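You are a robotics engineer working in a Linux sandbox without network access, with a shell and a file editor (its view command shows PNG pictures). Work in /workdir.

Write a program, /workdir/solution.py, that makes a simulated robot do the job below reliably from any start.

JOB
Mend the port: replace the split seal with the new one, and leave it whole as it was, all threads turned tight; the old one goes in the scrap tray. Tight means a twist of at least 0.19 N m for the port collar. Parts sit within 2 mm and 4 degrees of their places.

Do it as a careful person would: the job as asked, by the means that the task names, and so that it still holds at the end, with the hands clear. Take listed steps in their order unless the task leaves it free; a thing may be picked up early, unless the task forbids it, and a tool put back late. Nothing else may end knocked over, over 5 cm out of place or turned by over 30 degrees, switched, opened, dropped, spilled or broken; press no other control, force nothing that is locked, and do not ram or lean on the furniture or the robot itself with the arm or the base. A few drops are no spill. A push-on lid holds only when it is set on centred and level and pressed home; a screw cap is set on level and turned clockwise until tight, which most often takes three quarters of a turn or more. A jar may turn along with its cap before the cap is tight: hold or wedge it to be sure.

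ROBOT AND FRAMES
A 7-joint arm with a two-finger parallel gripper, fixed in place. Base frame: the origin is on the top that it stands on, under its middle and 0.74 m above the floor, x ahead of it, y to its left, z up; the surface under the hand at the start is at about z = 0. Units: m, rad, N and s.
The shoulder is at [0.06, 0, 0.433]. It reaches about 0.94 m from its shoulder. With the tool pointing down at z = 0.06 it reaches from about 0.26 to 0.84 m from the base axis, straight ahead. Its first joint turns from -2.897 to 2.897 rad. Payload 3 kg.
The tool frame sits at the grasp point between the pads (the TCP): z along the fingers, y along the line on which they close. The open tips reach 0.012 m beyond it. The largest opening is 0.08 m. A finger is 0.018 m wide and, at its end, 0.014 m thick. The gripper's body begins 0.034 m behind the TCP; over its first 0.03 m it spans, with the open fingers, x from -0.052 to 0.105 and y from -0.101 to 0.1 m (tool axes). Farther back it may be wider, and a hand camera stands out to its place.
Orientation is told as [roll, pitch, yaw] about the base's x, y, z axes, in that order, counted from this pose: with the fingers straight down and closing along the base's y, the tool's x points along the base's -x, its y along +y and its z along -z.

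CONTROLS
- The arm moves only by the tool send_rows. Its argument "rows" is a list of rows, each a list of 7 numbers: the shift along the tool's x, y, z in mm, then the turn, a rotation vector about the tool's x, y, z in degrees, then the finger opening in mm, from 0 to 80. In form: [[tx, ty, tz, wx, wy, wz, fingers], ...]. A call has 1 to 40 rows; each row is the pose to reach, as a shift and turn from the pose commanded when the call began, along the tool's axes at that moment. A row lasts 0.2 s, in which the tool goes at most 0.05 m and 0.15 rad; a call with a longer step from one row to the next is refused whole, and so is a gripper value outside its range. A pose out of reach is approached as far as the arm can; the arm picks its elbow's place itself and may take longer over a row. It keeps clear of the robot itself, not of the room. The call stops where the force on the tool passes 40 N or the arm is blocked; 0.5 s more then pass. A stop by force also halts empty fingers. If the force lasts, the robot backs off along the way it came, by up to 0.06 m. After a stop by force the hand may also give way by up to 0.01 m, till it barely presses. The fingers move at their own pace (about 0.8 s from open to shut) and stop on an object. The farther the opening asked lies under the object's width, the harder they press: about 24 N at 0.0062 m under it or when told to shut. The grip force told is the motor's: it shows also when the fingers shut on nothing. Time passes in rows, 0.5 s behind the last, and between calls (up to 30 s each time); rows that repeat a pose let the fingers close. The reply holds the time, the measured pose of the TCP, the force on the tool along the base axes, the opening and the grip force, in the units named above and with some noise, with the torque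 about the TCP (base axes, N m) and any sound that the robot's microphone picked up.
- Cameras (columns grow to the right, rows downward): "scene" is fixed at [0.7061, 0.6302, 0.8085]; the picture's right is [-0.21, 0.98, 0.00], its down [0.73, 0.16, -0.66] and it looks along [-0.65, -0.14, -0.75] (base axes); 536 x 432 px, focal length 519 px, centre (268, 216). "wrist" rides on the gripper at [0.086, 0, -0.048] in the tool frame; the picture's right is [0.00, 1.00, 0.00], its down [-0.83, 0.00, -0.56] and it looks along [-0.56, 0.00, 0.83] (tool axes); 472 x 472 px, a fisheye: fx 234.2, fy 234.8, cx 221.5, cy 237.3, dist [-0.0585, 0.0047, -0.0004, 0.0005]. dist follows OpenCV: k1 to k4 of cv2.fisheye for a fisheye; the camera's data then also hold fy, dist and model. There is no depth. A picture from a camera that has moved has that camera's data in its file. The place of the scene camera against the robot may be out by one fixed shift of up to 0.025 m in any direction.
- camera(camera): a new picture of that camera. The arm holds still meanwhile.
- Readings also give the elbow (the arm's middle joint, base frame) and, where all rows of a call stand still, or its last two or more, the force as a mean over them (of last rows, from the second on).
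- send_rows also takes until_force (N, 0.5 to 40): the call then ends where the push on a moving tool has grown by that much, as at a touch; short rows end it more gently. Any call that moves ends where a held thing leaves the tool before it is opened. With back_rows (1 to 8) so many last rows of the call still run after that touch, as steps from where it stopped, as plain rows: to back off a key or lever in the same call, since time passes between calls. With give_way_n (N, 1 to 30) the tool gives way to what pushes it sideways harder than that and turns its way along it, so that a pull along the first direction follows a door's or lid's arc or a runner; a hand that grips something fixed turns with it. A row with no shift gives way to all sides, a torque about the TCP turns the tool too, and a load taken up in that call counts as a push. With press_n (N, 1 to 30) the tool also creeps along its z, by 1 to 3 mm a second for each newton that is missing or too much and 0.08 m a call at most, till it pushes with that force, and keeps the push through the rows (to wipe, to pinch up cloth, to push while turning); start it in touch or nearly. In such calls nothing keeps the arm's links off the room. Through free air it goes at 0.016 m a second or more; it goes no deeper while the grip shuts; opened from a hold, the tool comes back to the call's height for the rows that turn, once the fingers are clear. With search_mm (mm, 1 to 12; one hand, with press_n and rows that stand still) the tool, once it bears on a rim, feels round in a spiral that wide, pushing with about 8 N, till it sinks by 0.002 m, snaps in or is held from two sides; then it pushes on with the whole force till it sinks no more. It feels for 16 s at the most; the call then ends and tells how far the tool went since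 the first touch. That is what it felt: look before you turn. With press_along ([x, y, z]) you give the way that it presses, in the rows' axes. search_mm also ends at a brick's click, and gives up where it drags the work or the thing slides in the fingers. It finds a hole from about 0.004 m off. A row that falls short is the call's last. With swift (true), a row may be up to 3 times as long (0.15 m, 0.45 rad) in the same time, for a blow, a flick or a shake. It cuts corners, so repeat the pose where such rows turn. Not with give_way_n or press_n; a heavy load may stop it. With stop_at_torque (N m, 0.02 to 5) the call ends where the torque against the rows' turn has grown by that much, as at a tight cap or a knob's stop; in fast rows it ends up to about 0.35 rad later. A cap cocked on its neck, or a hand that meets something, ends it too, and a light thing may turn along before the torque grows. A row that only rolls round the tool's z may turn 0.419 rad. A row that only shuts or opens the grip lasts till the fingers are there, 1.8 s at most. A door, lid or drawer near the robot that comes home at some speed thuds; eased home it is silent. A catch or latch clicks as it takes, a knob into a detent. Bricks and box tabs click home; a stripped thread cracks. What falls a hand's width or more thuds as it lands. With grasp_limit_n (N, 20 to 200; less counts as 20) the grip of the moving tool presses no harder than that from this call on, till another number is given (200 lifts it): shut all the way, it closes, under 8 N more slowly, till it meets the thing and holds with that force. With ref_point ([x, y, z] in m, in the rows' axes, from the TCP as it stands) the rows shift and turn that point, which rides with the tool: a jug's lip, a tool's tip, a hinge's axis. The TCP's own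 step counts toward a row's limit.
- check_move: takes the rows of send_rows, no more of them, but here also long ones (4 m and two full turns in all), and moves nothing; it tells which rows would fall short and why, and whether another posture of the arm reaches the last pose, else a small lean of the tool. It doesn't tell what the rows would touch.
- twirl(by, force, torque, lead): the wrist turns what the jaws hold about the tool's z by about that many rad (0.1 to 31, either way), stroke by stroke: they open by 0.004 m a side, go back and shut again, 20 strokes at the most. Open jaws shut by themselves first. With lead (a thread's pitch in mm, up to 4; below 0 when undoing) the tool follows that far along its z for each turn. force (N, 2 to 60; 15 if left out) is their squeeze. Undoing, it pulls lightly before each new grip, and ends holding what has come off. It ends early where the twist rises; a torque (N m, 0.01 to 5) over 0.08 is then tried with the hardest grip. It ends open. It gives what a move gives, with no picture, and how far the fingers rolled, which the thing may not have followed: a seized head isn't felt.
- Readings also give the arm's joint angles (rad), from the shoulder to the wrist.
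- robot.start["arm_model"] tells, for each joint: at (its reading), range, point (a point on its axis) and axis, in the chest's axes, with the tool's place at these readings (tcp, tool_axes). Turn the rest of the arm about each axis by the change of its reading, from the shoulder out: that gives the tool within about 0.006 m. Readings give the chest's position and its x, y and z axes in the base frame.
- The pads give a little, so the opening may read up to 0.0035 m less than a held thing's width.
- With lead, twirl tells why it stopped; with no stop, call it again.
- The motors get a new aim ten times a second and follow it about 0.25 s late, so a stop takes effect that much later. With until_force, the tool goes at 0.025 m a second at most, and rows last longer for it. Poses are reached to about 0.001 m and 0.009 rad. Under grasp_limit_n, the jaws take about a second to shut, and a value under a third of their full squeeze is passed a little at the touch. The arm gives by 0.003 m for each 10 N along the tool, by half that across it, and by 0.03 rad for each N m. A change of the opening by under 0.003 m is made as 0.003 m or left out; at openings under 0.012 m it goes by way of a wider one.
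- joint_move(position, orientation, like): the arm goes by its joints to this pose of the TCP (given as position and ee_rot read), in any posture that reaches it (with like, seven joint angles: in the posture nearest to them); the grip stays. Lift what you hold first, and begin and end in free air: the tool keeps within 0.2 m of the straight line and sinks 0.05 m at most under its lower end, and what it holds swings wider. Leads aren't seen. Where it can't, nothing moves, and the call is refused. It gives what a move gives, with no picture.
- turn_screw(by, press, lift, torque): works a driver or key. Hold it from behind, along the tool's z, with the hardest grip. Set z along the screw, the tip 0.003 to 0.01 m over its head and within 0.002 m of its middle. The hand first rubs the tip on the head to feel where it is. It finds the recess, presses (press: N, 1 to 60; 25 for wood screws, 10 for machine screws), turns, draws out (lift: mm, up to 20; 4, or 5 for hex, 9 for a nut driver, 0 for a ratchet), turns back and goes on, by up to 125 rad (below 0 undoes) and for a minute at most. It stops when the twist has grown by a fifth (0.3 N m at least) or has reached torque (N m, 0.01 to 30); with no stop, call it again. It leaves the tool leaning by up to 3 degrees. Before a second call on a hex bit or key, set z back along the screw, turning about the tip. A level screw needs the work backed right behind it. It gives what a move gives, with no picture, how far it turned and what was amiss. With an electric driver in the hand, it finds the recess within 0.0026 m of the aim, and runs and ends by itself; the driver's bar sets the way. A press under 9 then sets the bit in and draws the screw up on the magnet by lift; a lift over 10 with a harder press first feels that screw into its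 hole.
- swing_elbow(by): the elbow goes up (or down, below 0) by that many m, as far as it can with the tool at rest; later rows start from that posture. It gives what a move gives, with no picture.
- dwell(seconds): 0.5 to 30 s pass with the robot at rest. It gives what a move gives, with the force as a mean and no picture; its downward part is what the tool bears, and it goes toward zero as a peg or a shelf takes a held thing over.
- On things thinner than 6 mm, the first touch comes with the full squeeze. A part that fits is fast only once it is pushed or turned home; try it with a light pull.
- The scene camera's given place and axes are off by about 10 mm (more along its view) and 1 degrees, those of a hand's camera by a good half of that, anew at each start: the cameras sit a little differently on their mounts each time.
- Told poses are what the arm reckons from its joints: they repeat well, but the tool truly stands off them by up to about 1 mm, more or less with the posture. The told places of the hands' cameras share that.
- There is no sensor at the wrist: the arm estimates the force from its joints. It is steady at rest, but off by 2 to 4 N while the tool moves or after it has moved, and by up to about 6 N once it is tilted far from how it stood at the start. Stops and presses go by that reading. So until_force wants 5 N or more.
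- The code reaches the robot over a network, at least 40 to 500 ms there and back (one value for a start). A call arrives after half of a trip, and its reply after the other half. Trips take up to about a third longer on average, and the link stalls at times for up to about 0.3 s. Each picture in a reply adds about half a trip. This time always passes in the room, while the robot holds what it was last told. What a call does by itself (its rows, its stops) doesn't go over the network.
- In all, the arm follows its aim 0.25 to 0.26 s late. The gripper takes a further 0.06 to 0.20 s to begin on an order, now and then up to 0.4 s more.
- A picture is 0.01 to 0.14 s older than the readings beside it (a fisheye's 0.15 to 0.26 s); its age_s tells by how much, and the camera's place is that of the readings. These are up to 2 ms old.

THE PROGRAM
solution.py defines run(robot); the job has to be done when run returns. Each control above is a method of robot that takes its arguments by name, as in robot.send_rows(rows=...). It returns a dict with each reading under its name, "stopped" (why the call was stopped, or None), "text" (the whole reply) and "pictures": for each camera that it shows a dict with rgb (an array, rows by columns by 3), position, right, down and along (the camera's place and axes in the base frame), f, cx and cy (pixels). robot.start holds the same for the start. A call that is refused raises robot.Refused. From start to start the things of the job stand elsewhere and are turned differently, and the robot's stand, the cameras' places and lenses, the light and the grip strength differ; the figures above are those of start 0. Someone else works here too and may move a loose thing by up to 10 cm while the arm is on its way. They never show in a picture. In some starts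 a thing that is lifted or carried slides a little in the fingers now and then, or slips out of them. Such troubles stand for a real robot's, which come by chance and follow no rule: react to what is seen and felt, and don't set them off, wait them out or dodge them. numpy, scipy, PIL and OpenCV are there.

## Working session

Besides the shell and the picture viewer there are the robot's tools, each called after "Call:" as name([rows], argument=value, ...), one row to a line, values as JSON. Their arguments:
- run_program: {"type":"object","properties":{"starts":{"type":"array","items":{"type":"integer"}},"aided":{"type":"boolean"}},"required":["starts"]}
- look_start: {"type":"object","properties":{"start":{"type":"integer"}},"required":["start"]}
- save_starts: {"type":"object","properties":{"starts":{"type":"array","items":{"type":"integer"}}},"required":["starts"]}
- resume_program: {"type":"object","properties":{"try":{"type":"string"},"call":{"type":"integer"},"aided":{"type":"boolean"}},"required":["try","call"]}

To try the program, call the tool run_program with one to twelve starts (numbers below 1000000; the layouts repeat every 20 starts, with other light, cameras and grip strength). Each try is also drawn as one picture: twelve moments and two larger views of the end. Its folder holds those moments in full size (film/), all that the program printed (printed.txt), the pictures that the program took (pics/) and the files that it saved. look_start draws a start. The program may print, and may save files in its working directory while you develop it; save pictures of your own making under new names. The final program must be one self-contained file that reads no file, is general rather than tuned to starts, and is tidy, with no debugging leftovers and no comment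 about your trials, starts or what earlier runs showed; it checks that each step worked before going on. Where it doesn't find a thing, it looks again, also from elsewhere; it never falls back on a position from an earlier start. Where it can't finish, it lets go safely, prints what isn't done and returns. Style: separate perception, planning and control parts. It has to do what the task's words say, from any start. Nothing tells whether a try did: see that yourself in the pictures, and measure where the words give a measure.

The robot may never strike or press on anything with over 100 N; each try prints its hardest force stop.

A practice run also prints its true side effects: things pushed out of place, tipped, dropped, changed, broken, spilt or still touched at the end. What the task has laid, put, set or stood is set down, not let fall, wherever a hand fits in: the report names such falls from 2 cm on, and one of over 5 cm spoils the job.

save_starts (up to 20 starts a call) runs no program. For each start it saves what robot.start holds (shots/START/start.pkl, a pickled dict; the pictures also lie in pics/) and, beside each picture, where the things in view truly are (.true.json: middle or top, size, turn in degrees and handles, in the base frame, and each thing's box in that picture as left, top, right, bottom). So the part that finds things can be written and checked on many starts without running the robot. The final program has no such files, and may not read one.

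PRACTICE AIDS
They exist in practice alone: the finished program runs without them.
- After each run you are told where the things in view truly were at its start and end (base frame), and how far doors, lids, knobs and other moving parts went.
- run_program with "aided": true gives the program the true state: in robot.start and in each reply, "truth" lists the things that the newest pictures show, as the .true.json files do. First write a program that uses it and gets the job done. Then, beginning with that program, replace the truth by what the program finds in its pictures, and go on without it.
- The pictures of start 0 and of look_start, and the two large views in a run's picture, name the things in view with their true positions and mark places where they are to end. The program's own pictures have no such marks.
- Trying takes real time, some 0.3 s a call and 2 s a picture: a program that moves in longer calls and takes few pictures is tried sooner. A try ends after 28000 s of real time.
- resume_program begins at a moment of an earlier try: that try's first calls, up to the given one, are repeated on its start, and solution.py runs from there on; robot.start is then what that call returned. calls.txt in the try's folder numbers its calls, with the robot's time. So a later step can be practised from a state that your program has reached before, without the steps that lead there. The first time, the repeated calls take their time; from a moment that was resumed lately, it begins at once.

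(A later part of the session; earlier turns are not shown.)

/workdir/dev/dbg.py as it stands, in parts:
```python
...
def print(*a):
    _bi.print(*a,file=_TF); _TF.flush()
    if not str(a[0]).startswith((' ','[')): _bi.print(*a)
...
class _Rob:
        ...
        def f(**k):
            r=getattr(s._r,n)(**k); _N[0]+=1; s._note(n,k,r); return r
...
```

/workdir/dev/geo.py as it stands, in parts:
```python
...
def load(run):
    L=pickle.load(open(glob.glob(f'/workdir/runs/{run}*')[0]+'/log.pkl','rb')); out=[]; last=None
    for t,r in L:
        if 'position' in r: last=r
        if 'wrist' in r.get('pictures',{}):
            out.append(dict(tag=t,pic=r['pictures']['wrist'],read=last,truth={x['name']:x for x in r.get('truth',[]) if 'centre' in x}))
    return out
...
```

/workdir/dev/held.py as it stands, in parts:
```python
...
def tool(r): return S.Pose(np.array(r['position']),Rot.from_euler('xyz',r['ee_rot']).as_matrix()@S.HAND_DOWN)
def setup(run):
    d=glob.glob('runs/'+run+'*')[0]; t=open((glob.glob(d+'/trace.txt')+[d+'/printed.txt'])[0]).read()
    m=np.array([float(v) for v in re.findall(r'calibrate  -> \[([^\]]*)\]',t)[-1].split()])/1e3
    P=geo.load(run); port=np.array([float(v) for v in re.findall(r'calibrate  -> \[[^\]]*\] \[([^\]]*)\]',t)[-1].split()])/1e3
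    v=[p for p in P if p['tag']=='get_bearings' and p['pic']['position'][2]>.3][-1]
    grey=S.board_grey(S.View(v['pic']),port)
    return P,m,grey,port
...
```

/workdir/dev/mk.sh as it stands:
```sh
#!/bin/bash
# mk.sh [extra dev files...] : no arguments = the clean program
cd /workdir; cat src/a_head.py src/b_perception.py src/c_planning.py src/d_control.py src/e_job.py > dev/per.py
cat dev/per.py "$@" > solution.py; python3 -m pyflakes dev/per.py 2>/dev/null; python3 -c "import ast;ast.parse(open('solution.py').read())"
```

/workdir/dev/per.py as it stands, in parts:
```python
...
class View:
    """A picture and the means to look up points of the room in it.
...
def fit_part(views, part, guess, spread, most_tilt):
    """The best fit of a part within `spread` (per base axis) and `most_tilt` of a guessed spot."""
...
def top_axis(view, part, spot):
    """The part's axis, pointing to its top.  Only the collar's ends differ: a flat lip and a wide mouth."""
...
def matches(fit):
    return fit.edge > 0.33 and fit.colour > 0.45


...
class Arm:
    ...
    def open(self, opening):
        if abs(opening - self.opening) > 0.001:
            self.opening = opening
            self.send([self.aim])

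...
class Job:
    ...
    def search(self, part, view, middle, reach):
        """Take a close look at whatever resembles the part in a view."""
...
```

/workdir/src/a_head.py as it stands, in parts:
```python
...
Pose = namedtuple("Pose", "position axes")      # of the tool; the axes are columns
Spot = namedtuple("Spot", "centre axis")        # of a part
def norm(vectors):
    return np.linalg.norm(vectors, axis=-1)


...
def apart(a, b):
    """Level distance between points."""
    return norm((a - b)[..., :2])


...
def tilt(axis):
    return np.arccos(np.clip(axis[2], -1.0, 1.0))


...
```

View /workdir/dev/v.png

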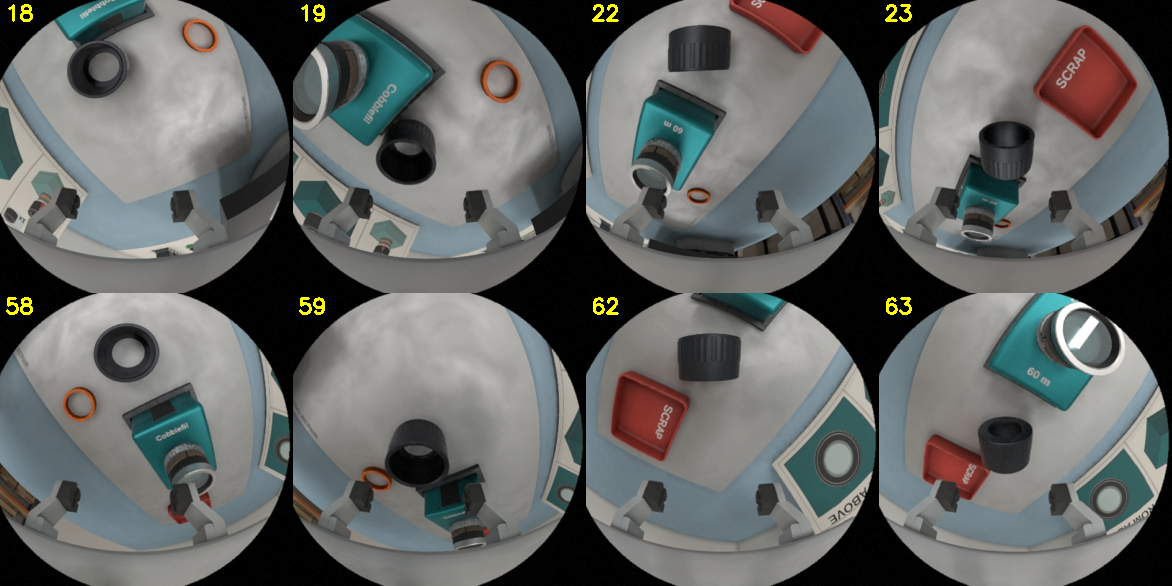

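```bash
cd /workdir && cat > dev/pairs.py <<'E'
# pairs.py make | test : two-view fits against the truth
import sys,glob,pickle,re,time,numpy as np
sys.path.insert(0,'dev'); import per as S, held
from multiprocessing import Pool
np.set_printoptions(precision=1,suppress=True,linewidth=200)
NM={'pressure ring':'silver pressure ring'}
def make():
    out=[]; rng=np.random.default_rng(0)
    for d in sorted(sum((glob.glob('runs/'+g) for g in sys.argv[2:]),[])):
        if len(glob.glob(d+'*'))>1: continue
        P,m,grey,port=held.setup(d[5:]); seen=[]
        for i,p in enumerate(P):
            k=re.search(r'inspect:([^/]*)$',p['tag'])
            if not k: continue
            n=NM.get(k.group(1),k.group(1)); t=p['truth'].get(n); t0=P[i-1]['truth'].get(n)
            if not t or not t0: continue
            c=np.array(t['centre'])
            if S.apart(c,P[i-1]['pic']['position'])>.02 or S.norm(c-t0['centre'])>.0015: continue
            odd=4<t['tilt']<176 or (n=='port collar' and t['tilt']>4)
            if sum(S.norm(c-s)<.003 and n==sn for sn,s in seen)>=(2 if odd else 1) or (not odd and rng.random()>.2): continue
            seen.append((n,c)); f=lambda q:(q['pic'],tuple(held.tool(q['read'])),q['read']['finger_gap'])
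            out.append((d[5:]+':%d'%i,n,c,t['tilt'],m,grey,f(P[i-1]),f(p)))
    pickle.dump(out,open('/tmp/pairs.pkl','wb')); print(len(out))
def one(k):
    tag,n,c,tl,m,grey,a,b=D[k]; part=held.PARTS[n]; rng=np.random.default_rng(k)
    A,B=(S.View(x[0],m,grey,S.Pose(*x[1]),x[2]) for x in (a,b)); t0=time.process_time()
    guess=S.Spot(c+rng.uniform(-1,1,3)*(.006,.006,.008),S.UP)
    f1,f2=TEST(part,guess,A,B)
    ax=S.top_axis(B,part,f2.spot); t=np.degrees(S.tilt(ax))
    if part!=S.COLLAR: tl=min(tl,180-tl)
    return tag,n,tl,t,(f2.spot.centre-c)*1e3,f1,f2,time.process_time()-t0
def TEST(part,guess,A,B):
    f1=S.fit_part([A],part,guess,.012,np.pi/2)
    return f1,(S.fit_in_depth([A,B],part,f1.spot) if hasattr(S,'fit_in_depth') else S.fit_part([A,B],part,S.Spot(f1.spot.centre,S.UP),(.005,.005,.015),np.pi/2))
if sys.argv[1]=='make': make()
else:
    D=pickle.load(open('/tmp/pairs.pkl','rb')); K=[k for k in range(len(D)) if len(sys.argv)<3 or re.search(sys.argv[2],D[k][1])]
    R=Pool(2).map(one,K); bad=0; G={}
    for tag,n,tl,t,e,f1,f2,dt in R:
        ok=S.matches(f1) and S.matches(f2) and S.norm(e[:2])<3.5 and abs(e[2])<3.5 and abs(t-tl)<7
        G.setdefault((n[-6:],'odd' if tl>4 else 'level'),[]).append((ok,S.norm(e[:2]),abs(e[2]),abs(t-tl),f2.edge))
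        if not ok: print(tag,n[-6:],'t%d/%.0f'%(tl,t),e,'e%.2f c%.2f | e%.2f c%.2f'%(f1.edge,f1.colour,f2.edge,f2.colour))
    for k,v in sorted(G.items()): v=np.array(v); print(k,'%d/%d'%(v[:,0].sum(),len(v)),'median xy z t',np.median(v[:,1:4],0),'edge min %.2f'%v[v[:,0]>0,4].min())
    print('time %.2f'%np.mean([r[-1] for r in R]))
E
dev/mk.sh; python3 dev/pairs.py make '029_*' '030_*' '031_*' '034_*'; time python3 dev/pairs.py test
```

```text
168
030_start17:24 e ring t0/20 [ -0.2  -3.  -10.7] e0.76 c1.00 | e0.46 c0.95
030_start17:32 collar t90/99 [-2.7  1.3 -1.4] e0.50 c0.85 | e0.45 c0.96
031_start25:21 collar t90/90 [  4.4  -3.5 -12.4] e0.48 c1.00 | e0.24 c0.93
031_start27:103 collar t90/92 [-4.4 -3.5 -8.6] e0.39 c1.00 | e0.33 c0.98
031_start27:107 collar t90/86 [ -0.8  -6.5 -20.5] e0.51 c1.00 | e0.07 c1.00
031_start27:109 collar t90/52 [ -4.2  -4.2 -23.1] e0.54 c1.00 | e0.15 c1.00
031_start27:114 collar t90/125 [  6.6   6.7 -22.2] e0.64 c1.00 | e0.18 c0.84
031_start31:23 collar t90/100 [-1.8  0.8 -1.1] e0.72 c0.73 | e0.45 c1.00
034_start33:22 collar t90/85 [  7.3  -2.7 -18.9] e0.56 c0.90 | e0.20 c0.74
034_start33:58 collar t180/14 [ 2.  -1.  -7.7] e0.63 c1.00 | e0.44 c0.98
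034_start33:62 collar t90/102 [ 3.4  1.5 -2.4] e0.44 c0.90 | e0.43 c0.85
034_start33:64 collar t90/87 [-1.9 -0.7  0.8] e0.68 c0.65 | e0.31 c0.97
('collar', 'level') 23/23 median xy z t [0.8 0.4 0.6] edge min 0.67
('collar', 'odd') 15/26 median xy z t [1.9 1.  1.3] edge min 0.41
('e ring', 'level') 22/23 median xy z t [0.7 0.2 2.3] edge min 0.48
('e ring', 'odd') 4/4 median xy z t [1.1 0.5 2.6] edge min 0.41
('t seal', 'level') 17/17 median xy z t [0.8 0.2 1. ] edge min 0.50
('t seal', 'odd') 8/8 median xy z t [1.  0.6 0.6] edge min 0.56
('w seal', 'level') 23/23 median xy z t [0.7 0.3 0.5] edge min 0.72
('w seal', 'odd') 16/16 median xy z t [1.1 0.6 0.4] edge min 0.69
('window', 'level') 27/27 median xy z t [0.8 0.3 0.7] edge min 0.58
('window', 'odd') 1/1 median xy z t [1.  0.2 1.5] edge min 0.50
time 0.51
real	0m44.586s
user	1m23.648s
sys	0m2.918s
```

```bash
cd /workdir && wc -l src/*.py && cat dev/mk.sh && cat src/a_head.py src/b_perception.py
```

```text
  166 src/a_head.py
  334 src/b_perception.py
  409 src/c_planning.py
  138 src/d_control.py
  498 src/e_job.py
 1545 total
#!/bin/bash
# mk.sh [extra dev files...] : no arguments = the clean program
cd /workdir; cat src/a_head.py src/b_perception.py src/c_planning.py src/d_control.py src/e_job.py > dev/per.py
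cat dev/per.py "$@" > solution.py; python3 -m pyflakes dev/per.py 2>/dev/null; python3 -c "import ast;ast.parse(open('solution.py').read())"
"""Replace the split seal in the port of a dive housing.

The port is a stack of round parts on the housing's neck: seal, window,
pressure ring and the collar that is screwed over them.  The program takes the
stack apart, lays the split seal in the scrap tray, builds the stack up again
on the new seal and turns the collar tight.

Perception fits the outlines of the parts to pictures of the wrist camera,
planning picks grasps, set-down places and ways that keep the hand clear,
control drives the arm, and the job ties them together and checks each step.
Lengths are in metres and in the base frame, angles in radians.
"""
from collections import namedtuple
from contextlib import contextmanager
from functools import cached_property

import cv2
import numpy as np
from scipy.optimize import least_squares
from scipy.spatial.transform import Rotation

# =============================================================================
# The things of the job
# =============================================================================

# A part is a short tube with a hole of radius `bore` and edges rounded by `fillet`.
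# `foot` is a boss under the tube, `seat` the height of its middle in the finished
# port, and `depth` how far the tips reach down its side.  Soft parts are taken by
# their wall.
Part = namedtuple("Part", "name colour radius bore height fillet foot seat depth soft")
COLLAR = Part("port collar", "dark", 0.0253, 0.0165, 0.035, 0.0, 0.0, 0.0755, 0.020, False)
RING = Part("pressure ring", "pale", 0.020, 0.016, 0.008, 0.0008, 0.0, 0.085, 0.0067, False)
WINDOW = Part("port window", "dark", 0.020, 0.0155, 0.009, 0.001, 0.003, 0.0765, 0.0075, False)
SPLIT_SEAL = Part("split seal", "brown", 0.020, 0.016, 0.008, 0.0005, 0.0, 0.068, 0.005, True)
NEW_SEAL = SPLIT_SEAL._replace(name="new seal", colour="orange", fillet=0.0013)
NECK = Part("bare neck", "pale", 0.0207, 0.0158, 0.012, 0.0, 0.0, 0.058, 0.0, False)

BOARD_HALF, BOARD_TOP = (0.285, 0.125), 0.008
HOUSING_HALF, HOUSING_TOP = (0.048, 0.035), 0.052
NEST_HALF, NEST_TOP = (0.056, 0.043), 0.015
TRAY_HALF, TRAY_FLOOR, TRAY_RIM = 0.045, 0.012, 0.030
LEAFLET_LEAN = 0.34
THREAD_PITCH = 0.0015

SHOULDER = np.array([0.06, 0.0, 0.433])
WIDEST = 0.08                               # opening of the fingers
TIP = 0.0123                                # the tips reach this far beyond the TCP
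CAMERA = np.array([0.086, 0.0, -0.048])     # the wrist camera in the tool frame

# =============================================================================
# Geometry
# =============================================================================

UP = np.array([0.0, 0.0, 1.0])
HAND_DOWN = np.diag([-1.0, 1.0, -1.0])

Pose = namedtuple("Pose", "position axes")      # of the tool; the axes are columns
Spot = namedtuple("Spot", "centre axis")        # of a part


def norm(vectors):
    return np.linalg.norm(vectors, axis=-1)


def dot(a, b):
    return (a * b).sum(-1)


def unit(vectors):
    return vectors / (norm(vectors)[..., None] + 1e-12)


def wrap(angle):
    return (angle + np.pi) % (2 * np.pi) - np.pi


def heading(yaw):
    return np.stack([np.cos(yaw), np.sin(yaw), np.zeros_like(yaw)], -1)


def at_height(point, z):
    return np.array([point[0], point[1], z])


def apart(a, b):
    """Level distance between points."""
    return norm((a - b)[..., :2])


def turn(vector):
    return Rotation.from_rotvec(vector).as_matrix()


def swing(a, b):
    """The shortest rotation vector that takes direction a to direction b."""
    normal = np.cross(a, b)
    return unit(normal) * np.arctan2(norm(normal), a @ b)


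def tilt(axis):
    return np.arccos(np.clip(axis[2], -1.0, 1.0))


def upright(position, yaw):
    """The tool pose with the fingers straight down."""
    return Pose(np.asarray(position, float), turn(yaw * UP) @ HAND_DOWN)


def yaw_and_lean(pose):
    """Split an orientation into a turn about the vertical and a lean after it."""
    lean = swing(-UP, pose.axes[:, 2])
    level = turn(-lean) @ pose.axes @ HAND_DOWN
    return np.arctan2(level[1, 0], level[0, 0]), lean


def leans(pose):
    return tilt(-pose.axes[:, 2]) > 0.05


def righted(pose):
    return upright(pose.position, yaw_and_lean(pose)[0]) if leans(pose) else pose


def shifted(pose, shift):
    return Pose(pose.position + shift, pose.axes)


def at_level(pose, z):
    return Pose(at_height(pose.position, z), pose.axes)


def backed(pose, distance):
    return shifted(pose, -distance * pose.axes[:, 2])


def grid(middle, reach, step):
    """A level square of points round `middle`, rows along y and columns along x."""
    ticks = np.arange(-reach, reach + step / 2, step)
    x, y = np.meshgrid(ticks, ticks)
    return middle + np.stack([x, y, np.zeros_like(x)], -1)


def box_points(low, high, step):
    """Points over the faces of a box."""
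    ticks = [np.linspace(a, b, int(np.ceil((b - a) / step)) + 1) for a, b in zip(low, high)]
    points = np.stack(np.meshgrid(*ticks), -1).reshape(-1, 3)
    return points[((points == low) | (points == high)).any(1)]


def hand_pieces(opening):
    """The fingers and the palm, piece by piece, as points in the tool frame."""
    side = opening / 2
    finger = [box_points((-0.009, side, -0.008), (0.009, side + 0.014, TIP), 0.005),
              box_points((-0.010, side + 0.003, -0.034), (0.010, side + 0.026, -0.010), 0.008)]
    palm = [box_points((-0.019, y, -0.065), (0.019, y + 0.034, -0.034), 0.012)
            for y in np.linspace(-0.102, 0.068, 6)]
    return finger + [piece * (1, -1, 1) for piece in finger] + palm


# The rest of the hand: the palm's back, the boxes on either side of it and the wrist.
HAND_BACK = np.vstack([box_points((-0.034, -0.102, -0.105), (0.034, 0.102, -0.065), 0.017),
                       box_points((-0.053, -0.021, -0.100), (-0.020, 0.021, -0.044), 0.011),
                       box_points((0.020, -0.021, -0.100), (0.106, 0.021, -0.047), 0.011),
                       box_points((-0.060, -0.060, -0.260), (0.060, 0.060, -0.105), 0.030)])


# =============================================================================
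# Perception
# =============================================================================

# Colour classes by log brightness, log red/green and log blue/green, each
# counted from the grey of the board.
COLOURS = {
    "teal": lambda light, red, blue: red < -0.75,
    "greenish": lambda light, red, blue: (red < -0.45) & (blue < 0.15),
    "red": lambda light, red, blue: (red > 0.5) & (blue > -0.3 * red),
    "orange": lambda light, red, blue: (red > 0.33) & (blue < -0.4 * red),
    "brown": lambda light, red, blue: (abs(red - 0.22) < 0.15) & (blue < -0.04) & (light < 0.0),
    "dark": lambda light, red, blue: (light < -0.55) & (abs(red + 0.06) < 0.15) & (blue > -0.06),
    "pale": lambda light, red, blue: (light > -0.55) & (abs(red + 0.03) < 0.1) & (abs(blue) < 0.07),
}
NEUTRAL = np.array([4.9, -0.03, 0.0])

Fit = namedtuple("Fit", "spot edge colour")     # with the shares of outline and colour that match
Marks = namedtuple("Marks", "points pixels normals")   # the normals' lengths are weights


class View:
    """A picture and the means to look up points of the room in it.

    Pixels are complex numbers, column + 1j * row.  `mount` is the shift and
    the turn, in camera axes, from the camera's told place to its true one.
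    """

    def __init__(self, picture, mount=np.zeros(6), grey=NEUTRAL, tool=None, opening=0.0):
        self.picture, self.mount, self.grey = picture, mount, grey
        self.tool, self.opening = tool, opening
        self.told_axes = np.array([picture["right"], picture["down"], picture["along"]]).T
        self.rgb = cv2.GaussianBlur(picture["rgb"].astype(np.float32), (0, 0), 0.7)

    @property
    def eye(self):
        return self.picture["position"] + self.told_axes @ self.mount[:3]

    def project(self, points):
        lens = self.picture
        seen = (points - self.eye) @ (self.told_axes @ turn(self.mount[3:]))
        side = np.hypot(seen[..., 0], seen[..., 1]) + 1e-12
        if "dist" in lens:
            angle = np.minimum(np.arctan2(side, seen[..., 2]), 1.8)
            scale = angle * np.polyval([*lens["dist"][::-1], 1.0], angle ** 2) / side
        else:
            scale = 1.0 / np.maximum(seen[..., 2], 1e-3)
        return (lens["cx"] + lens["f"] * scale * seen[..., 0]
                + 1j * (lens["cy"] + lens.get("fy", lens["f"]) * scale * seen[..., 1]))

    @staticmethod
    def lookup(image, pixels):
        rows = np.clip(np.rint(pixels.imag), 0, image.shape[0] - 1).astype(int)
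        columns = np.clip(np.rint(pixels.real), 0, image.shape[1] - 1).astype(int)
        return image[rows, columns]

    @cached_property
    def clear(self):
        """Where the picture shows the room, rather than its border or the hand."""
        mask = np.zeros(self.rgb.shape[:2], np.uint8)
        mask[2:-2, 2:-2] = 1
        if self.tool is not None:
            rows, columns = np.indices(mask.shape)
            mask[np.hypot(columns - self.picture["cx"], rows - self.picture["cy"]) > self.picture["f"]] = 0
            for points in hand_pieces(self.opening):
                pixels = self.project(self.tool.position + points @ self.tool.axes.T)
                corners = np.stack([pixels.real, pixels.imag], -1).astype(np.int32)
                cv2.fillConvexPoly(mask, cv2.convexHull(corners), 0)
        return mask > 0

    @cached_property
    def tones(self):
        red, green, blue = np.moveaxis(np.log(self.rgb + 8.0), -1, 0)
        return np.stack([(red + green + blue) / 3, red - green, blue - green], -1)

    def shows(self, colour, points):
        """Whether the picture has this colour at each point."""
        pixels = self.project(points)
        tones = self.lookup(self.tones, pixels) - self.grey
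        return COLOURS[colour](*np.moveaxis(tones, -1, 0)) & self.lookup(self.clear, pixels)

    @cached_property
    def edges(self):
        """Edge maps from blurred to sharp: up to 1 long, at twice the gradient's angle."""
        level = np.sqrt(self.rgb + 8.0)
        gradient = cv2.Sobel(level, -1, 1, 0) + 1j * cv2.Sobel(level, -1, 0, 1)
        power = (abs(gradient) ** 2).sum(-1)
        floor = 5.0 * np.median(power[self.clear])
        field = (gradient ** 2).sum(-1) / (cv2.dilate(power, np.ones((3, 3))) + floor) * self.clear

        def blurred(sigma):
            return (cv2.GaussianBlur(field.real, (0, 0), sigma)
                    + 1j * cv2.GaussianBlur(field.imag, (0, 0), sigma)) * max(sigma, 1.0)
        return {"coarse": blurred(2.4), "medium": blurred(1.2), "fine": field}


def rim(part, centres, axes, eye, count):
    """Axes turned toward the eye, directions round the rim, and the eye's distance from the axis."""
    sight = eye - centres
    axes = axes * np.where(dot(sight, axes) < 0, -1.0, 1.0)[:, None]
    across = unit(np.cross(axes, sight + 1e-7))
    toward = np.cross(across, axes)
    offset = dot(sight, toward)
    graze = np.arccos(part.radius / np.maximum(offset, part.radius))
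    angles = np.tile((np.arange(count) + 0.5) * 2 * np.pi / count, (len(centres), 1))
    angles = np.column_stack([angles, graze, -graze])[..., None]
    return axes[:, None], np.cos(angles) * toward[:, None] + np.sin(angles) * across[:, None], offset


def outline(part, centres, axes, eye, count):
    """Points on the outline of a part in many spots, and the short step along it at each."""
    axes, radial, offset = rim(part, centres, axes, eye, count)
    radial, grazing = radial[:, :count], radial[:, count:]
    centres = centres[:, None]
    face = centres + axes * part.height / 2
    around = np.cross(axes, radial) * 2 * np.pi / count

    sight = eye - face - part.radius * radial
    outward = unit(dot(sight, axes)[..., None] * radial - dot(sight, radial)[..., None] * axes)
    end = np.sign(dot(outward, axes))[..., None] * axes
    outer = centres + end * part.height / 2 + part.radius * radial + part.fillet * (outward - radial - end)
    inner = face + part.bore * radial
    sides = [centres + part.radius * grazing + axes * part.height * share for share in (-0.33, 0.0, 0.33)]
    side_step = np.repeat(axes * part.height / 3 * (offset > 1.5 * part.radius)[:, None, None], 6, 1)
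    return (np.concatenate([outer, inner, *sides], 1),
            np.concatenate([part.radius * around, 0.6 * part.bore * around, side_step], 1))


def edge_match(view, part, centres, axes, sharpness, count=24):
    """For each spot, the share of the outline that lies on edges of the picture."""
    points, steps = outline(part, centres, axes, view.eye, count)
    pixels = view.project(points)
    along = view.project(points + 0.01 * steps) - pixels
    length = abs(along) + 1e-12
    agreement = -(view.lookup(view.edges[sharpness], pixels) * (along / length).conj() ** 2).real
    seen = (length * view.lookup(view.clear, pixels)).sum(1)
    return (length * agreement).sum(1) / np.maximum(seen, 0.6 * length.sum(1))


def colour_match(view, part, centres, axes, count=16):
    """For each spot, the share of the part's near face that has its colour."""
    axes, radial, _ = rim(part, centres, axes, view.eye, count)
    points = centres[:, None] + axes * (part.height / 2 - 0.001) + radial[:, :count] * (part.radius - 0.002)
    seen = view.lookup(view.clear, view.project(points)).sum(1)
    return view.shows(part.colour, points).sum(1) / np.maximum(seen, 0.6 * count)


def merit(views, part, centres, axes, sharpness, count=24):
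    edge = np.mean([edge_match(view, part, centres, axes, sharpness, count) for view in views], 0)
    colour = np.mean([colour_match(view, part, centres, axes) for view in views], 0)
    return edge * (0.3 + 0.7 * colour) + (0.0 if part.colour == "pale" else 0.2) * colour


def mark_edges(view, part, spot, reach):
    """Pair points of the part's outline with the strongest edge within `reach` pixels of each."""
    points, steps = (array[0] for array in outline(part, spot.centre[None], spot.axis[None], view.eye, 72))
    pixels = view.project(points)
    along = view.project(points + 0.01 * steps) - pixels
    normals = 1j * along / (abs(along) + 1e-12)
    offsets = np.arange(-reach - 0.75, reach + 0.8, 0.25)
    probes = pixels[:, None] + offsets * normals[:, None]
    profile = cv2.remap(view.rgb, probes.real.astype(np.float32), probes.imag.astype(np.float32), cv2.INTER_LINEAR)
    strength, offsets = norm(profile[:, 6:] - profile[:, :-6]), offsets[3:-3]
    best, peak = strength.argmax(1), strength.max(1)
    weight = np.maximum(strength - 0.8 * peak[:, None], 0) * (abs(offsets - offsets[best, None]) < 1.3) + 1e-9
    found = pixels + normals * dot(weight, offsets) / weight.sum(1)
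    good = (peak > 4) & (best > 0) & (best < len(offsets) - 1) & (abs(along) > 0) & view.lookup(view.clear, found)
    trust = np.where(norm(np.cross(points - spot.centre, spot.axis)) > part.bore + 0.001, 1.0, 0.3)
    return Marks(points[good], found[good], (trust * normals)[good])


def misses(view, marks, points):
    return ((view.project(points) - marks.pixels) * marks.normals.conj()).real


def refine(views, part, spot, may_tilt=0.1):
    """Settle a part's spot on the edges that the views show."""
    for reach in (3.0, 2.0, 2.0):
        marks = [mark_edges(view, part, spot, reach) for view in views]

        def residuals(change):
            rotation = turn(change[3:] * may_tilt)
            return np.concatenate([change] + [
                misses(view, mark, spot.centre + 0.003 * change[:3] + (mark.points - spot.centre) @ rotation.T)
                for view, mark in zip(views, marks)])
        change = least_squares(residuals, np.zeros(6), loss="cauchy", f_scale=0.6, max_nfev=25).x
        spot = Spot(spot.centre + 0.003 * change[:3], turn(change[3:] * may_tilt) @ spot.axis)
    return judge(views, part, spot)


def judge(views, part, spot):
    centres, axes = spot.centre[None], spot.axis[None]
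    return Fit(spot, min(edge_match(view, part, centres, axes, "fine", 72)[0] for view in views),
               np.mean([colour_match(view, part, centres, axes, 48)[0] for view in views]))


def fit_part(views, part, guess, spread, most_tilt):
    """The best fit of a part within `spread` (per base axis) and `most_tilt` of a guessed spot."""
    random = np.random.default_rng(0)
    count = 5000 if most_tilt > 0.7 else 1500
    centres = guess.centre + random.uniform(-1, 1, (count, 3)) * spread
    tilts = most_tilt * random.uniform(0, 1, (count, 1)) ** 1.5 * unit(random.normal(size=(count, 3)))
    axes = Rotation.from_rotvec(tilts).apply(guess.axis)
    for sharpness, keep, shift in (("coarse", 60, 0.002), ("coarse", 40, 0.0015), ("medium", 25, 0.001),
                                   ("medium", 10, 0.0005), ("fine", 1, 0.0)):
        best = np.argsort(-merit(views, part, centres, axes, sharpness))[:keep]
        parents = np.tile(best, 900 // keep)
        noise = random.normal(size=(2, len(parents), 3)) * (np.arange(len(parents)) >= keep)[:, None]
        centres = centres[parents] + shift * noise[0]
        axes = unit(axes[parents] + shift * min(50.0, 200 * most_tilt) * noise[1])
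    axis = axes[0] if axes[0] @ guess.axis > 0 else -axes[0]
    return refine(views, part, Spot(centres[0], axis), min(0.1, most_tilt))


def top_axis(view, part, spot):
    """The part's axis, pointing to its top.  Only the collar's ends differ: a flat lip and a wide mouth."""
    if part != COLLAR:
        return spot.axis if spot.axis[2] > 0 else -spot.axis
    axes, radial, _ = rim(part, spot.centre[None], spot.axis[None], view.eye, 24)
    face = spot.centre + axes[0] * part.height / 2
    inner, outer = (view.lookup(view.tones, view.project(face + radius * radial[0]))[:, 0]
                    for radius in (part.bore + 0.0025, part.radius - 0.0018))
    return axes[0, 0] if np.median(abs(inner - outer)) < 0.25 else -axes[0, 0]


def likely_places(view, part, centres, count):
    """The few of many trial places that look most like the part lying level, best first."""
    centres = centres[view.lookup(view.clear, view.project(centres))]
    scores = np.concatenate([np.zeros(0)] + [merit([view], part, chunk, np.tile(UP, (len(chunk), 1)), "coarse", 16)
                             for chunk in np.array_split(centres, len(centres) // 4000 + 1) if len(chunk)])
    places = []
    while len(places) < count and scores.max(initial=0.0) > 0.12:
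        places.append(centres[scores.argmax()])
        scores[apart(centres, places[-1]) < 0.02] = 0.0
    return places


def calibrate(views, guess):
    """Find the camera's true mount from views of the collar on the port.

    Returns the mount, the port's place and the median miss in pixels.
    """
    mount = np.zeros(6)
    spots = [fit_part([view], COLLAR, Spot(guess, UP), 0.018, 0.0).spot for view in views]
    for reach in (2.0, 3.0, 2.0, 2.0):
        marks = [mark_edges(view, COLLAR, spot, reach) for view, spot in zip(views, spots)]

        def residuals(unknown):
            centre = guess + 0.005 * at_height(unknown[6:], 0.0)
            for view in views:
                view.mount = unknown[:6] * np.repeat([0.005, 0.01], 3)
            return np.concatenate([0.5 * unknown[:6]] + [misses(view, mark, mark.points - spot.centre + centre)
                                                         for view, mark, spot in zip(views, marks, spots)])
        rough = least_squares(residuals, np.zeros(8), loss="soft_l1").x
        unknown = least_squares(residuals, rough, loss="cauchy", f_scale=0.6).x
        miss = np.median(abs(residuals(unknown)))
        mount, guess = views[0].mount, guess + 0.005 * at_height(unknown[6:], 0.0)
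        spots = [Spot(guess, UP)] * len(views)
    return mount, guess, miss


Patch = namedtuple("Patch", "centre yaw length width")


def colour_patches(view, colour, middle, reach, least_area):
    """Rectangles round the patches of a colour on the level plane through `middle`, with gaps bridged."""
    step = reach / 250
    points = grid(middle, reach, step)
    mask = cv2.medianBlur(view.shows(colour, points).astype(np.uint8), 3)
    mask = cv2.morphologyEx(mask, cv2.MORPH_CLOSE, np.ones((2 * int(0.018 / step) + 1,) * 2))
    patches = []
    for contour in cv2.findContours(mask, cv2.RETR_EXTERNAL, cv2.CHAIN_APPROX_SIMPLE)[0]:
        if cv2.contourArea(cv2.convexHull(contour)) * step ** 2 > least_area:
            centre, (a, b), angle = cv2.minAreaRect(contour)
            patches.append(Patch(points[0, 0] + step * at_height(centre, 0.0),
                                 np.radians(angle + 90 * (b > a)), step * max(a, b), step * min(a, b)))
    return patches


def housing_patches(view, middle, reach):
    """Teal patches of about the housing's size, those with most bare board round them first."""
    def board_round(patch):
        ring = at_height(patch.centre, BOARD_TOP) + 0.1 * heading(np.linspace(0, 2 * np.pi, 60))
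        return view.shows("pale", ring).mean() + view.shows("teal", grid(patch.centre, 0.04, 0.004)).mean()
    patches = colour_patches(view, "teal", at_height(middle, HOUSING_TOP), reach, 0.003)
    return sorted((patch for patch in patches if patch.length < 0.2), key=board_round, reverse=True)


def board_grey(view, port):
    ring = at_height(port, BOARD_TOP) + 0.1 * heading(np.linspace(0, 2 * np.pi, 200))
    return np.median(view.lookup(view.tones, view.project(ring)), 0)


def leaflet_foot(view, port, yaw):
    """The way from the port to the leaflet's lower edge, or None.

    Its greenish prints tell its side; it begins where the table's colour ends.
    """
    points = grid(at_height(port, 0.06), 0.35, 0.005)
    prints = points[view.shows("greenish", points)] - port
    side = max(heading(yaw + np.array([0.5, -0.5]) * np.pi), key=lambda side: (prints @ side > 0.12).sum())
    if (prints @ side > 0.12).sum() < 30:
        return None
    distances = np.arange(0.143, 0.2, 0.001)
    strip = port + distances[:, None, None] * side + np.linspace(-0.1, 0.1, 40)[:, None] * heading(yaw)
    profile = np.median(view.lookup(view.tones, view.project(strip)), 1)[:, 1:]
    return (distances[np.argmax(norm(profile - profile[0]) > 0.15)] - 0.004) * side


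def tray_patches(view, middle, reach):
    """Red patches that may be the tray or a piece of it, the largest first."""
    patches = colour_patches(view, "red", at_height(middle, TRAY_RIM), reach, 0.001)
    return sorted((patch for patch in patches if patch.length < 0.15), key=lambda patch: -patch.width)


def bare_board(view, places, radius):
    """For each place, whether the view shows nothing but the board round it."""
    disc = grid(np.zeros(3), radius, 0.005).reshape(-1, 3)
    return view.shows("pale", places[:, None] + disc[norm(disc) <= radius]).mean(1) > 0.97


def came_along(before, after, colour, middle, reach):
    """Whether the coloured thing at `middle` moved with the hand between two views."""
    points = grid(middle, reach, reach / 60)
    was = before.shows(colour, points)
    moved = points + after.tool.position - before.tool.position
    both = before.lookup(before.clear, before.project(points)) & after.lookup(after.clear, after.project(points))
    return ((was ^ after.shows(colour, moved)) & both).sum() < ((was ^ after.shows(colour, points)) & both).sum()


def matches(fit):
    return fit.edge > 0.33 and fit.colour > 0.45
```

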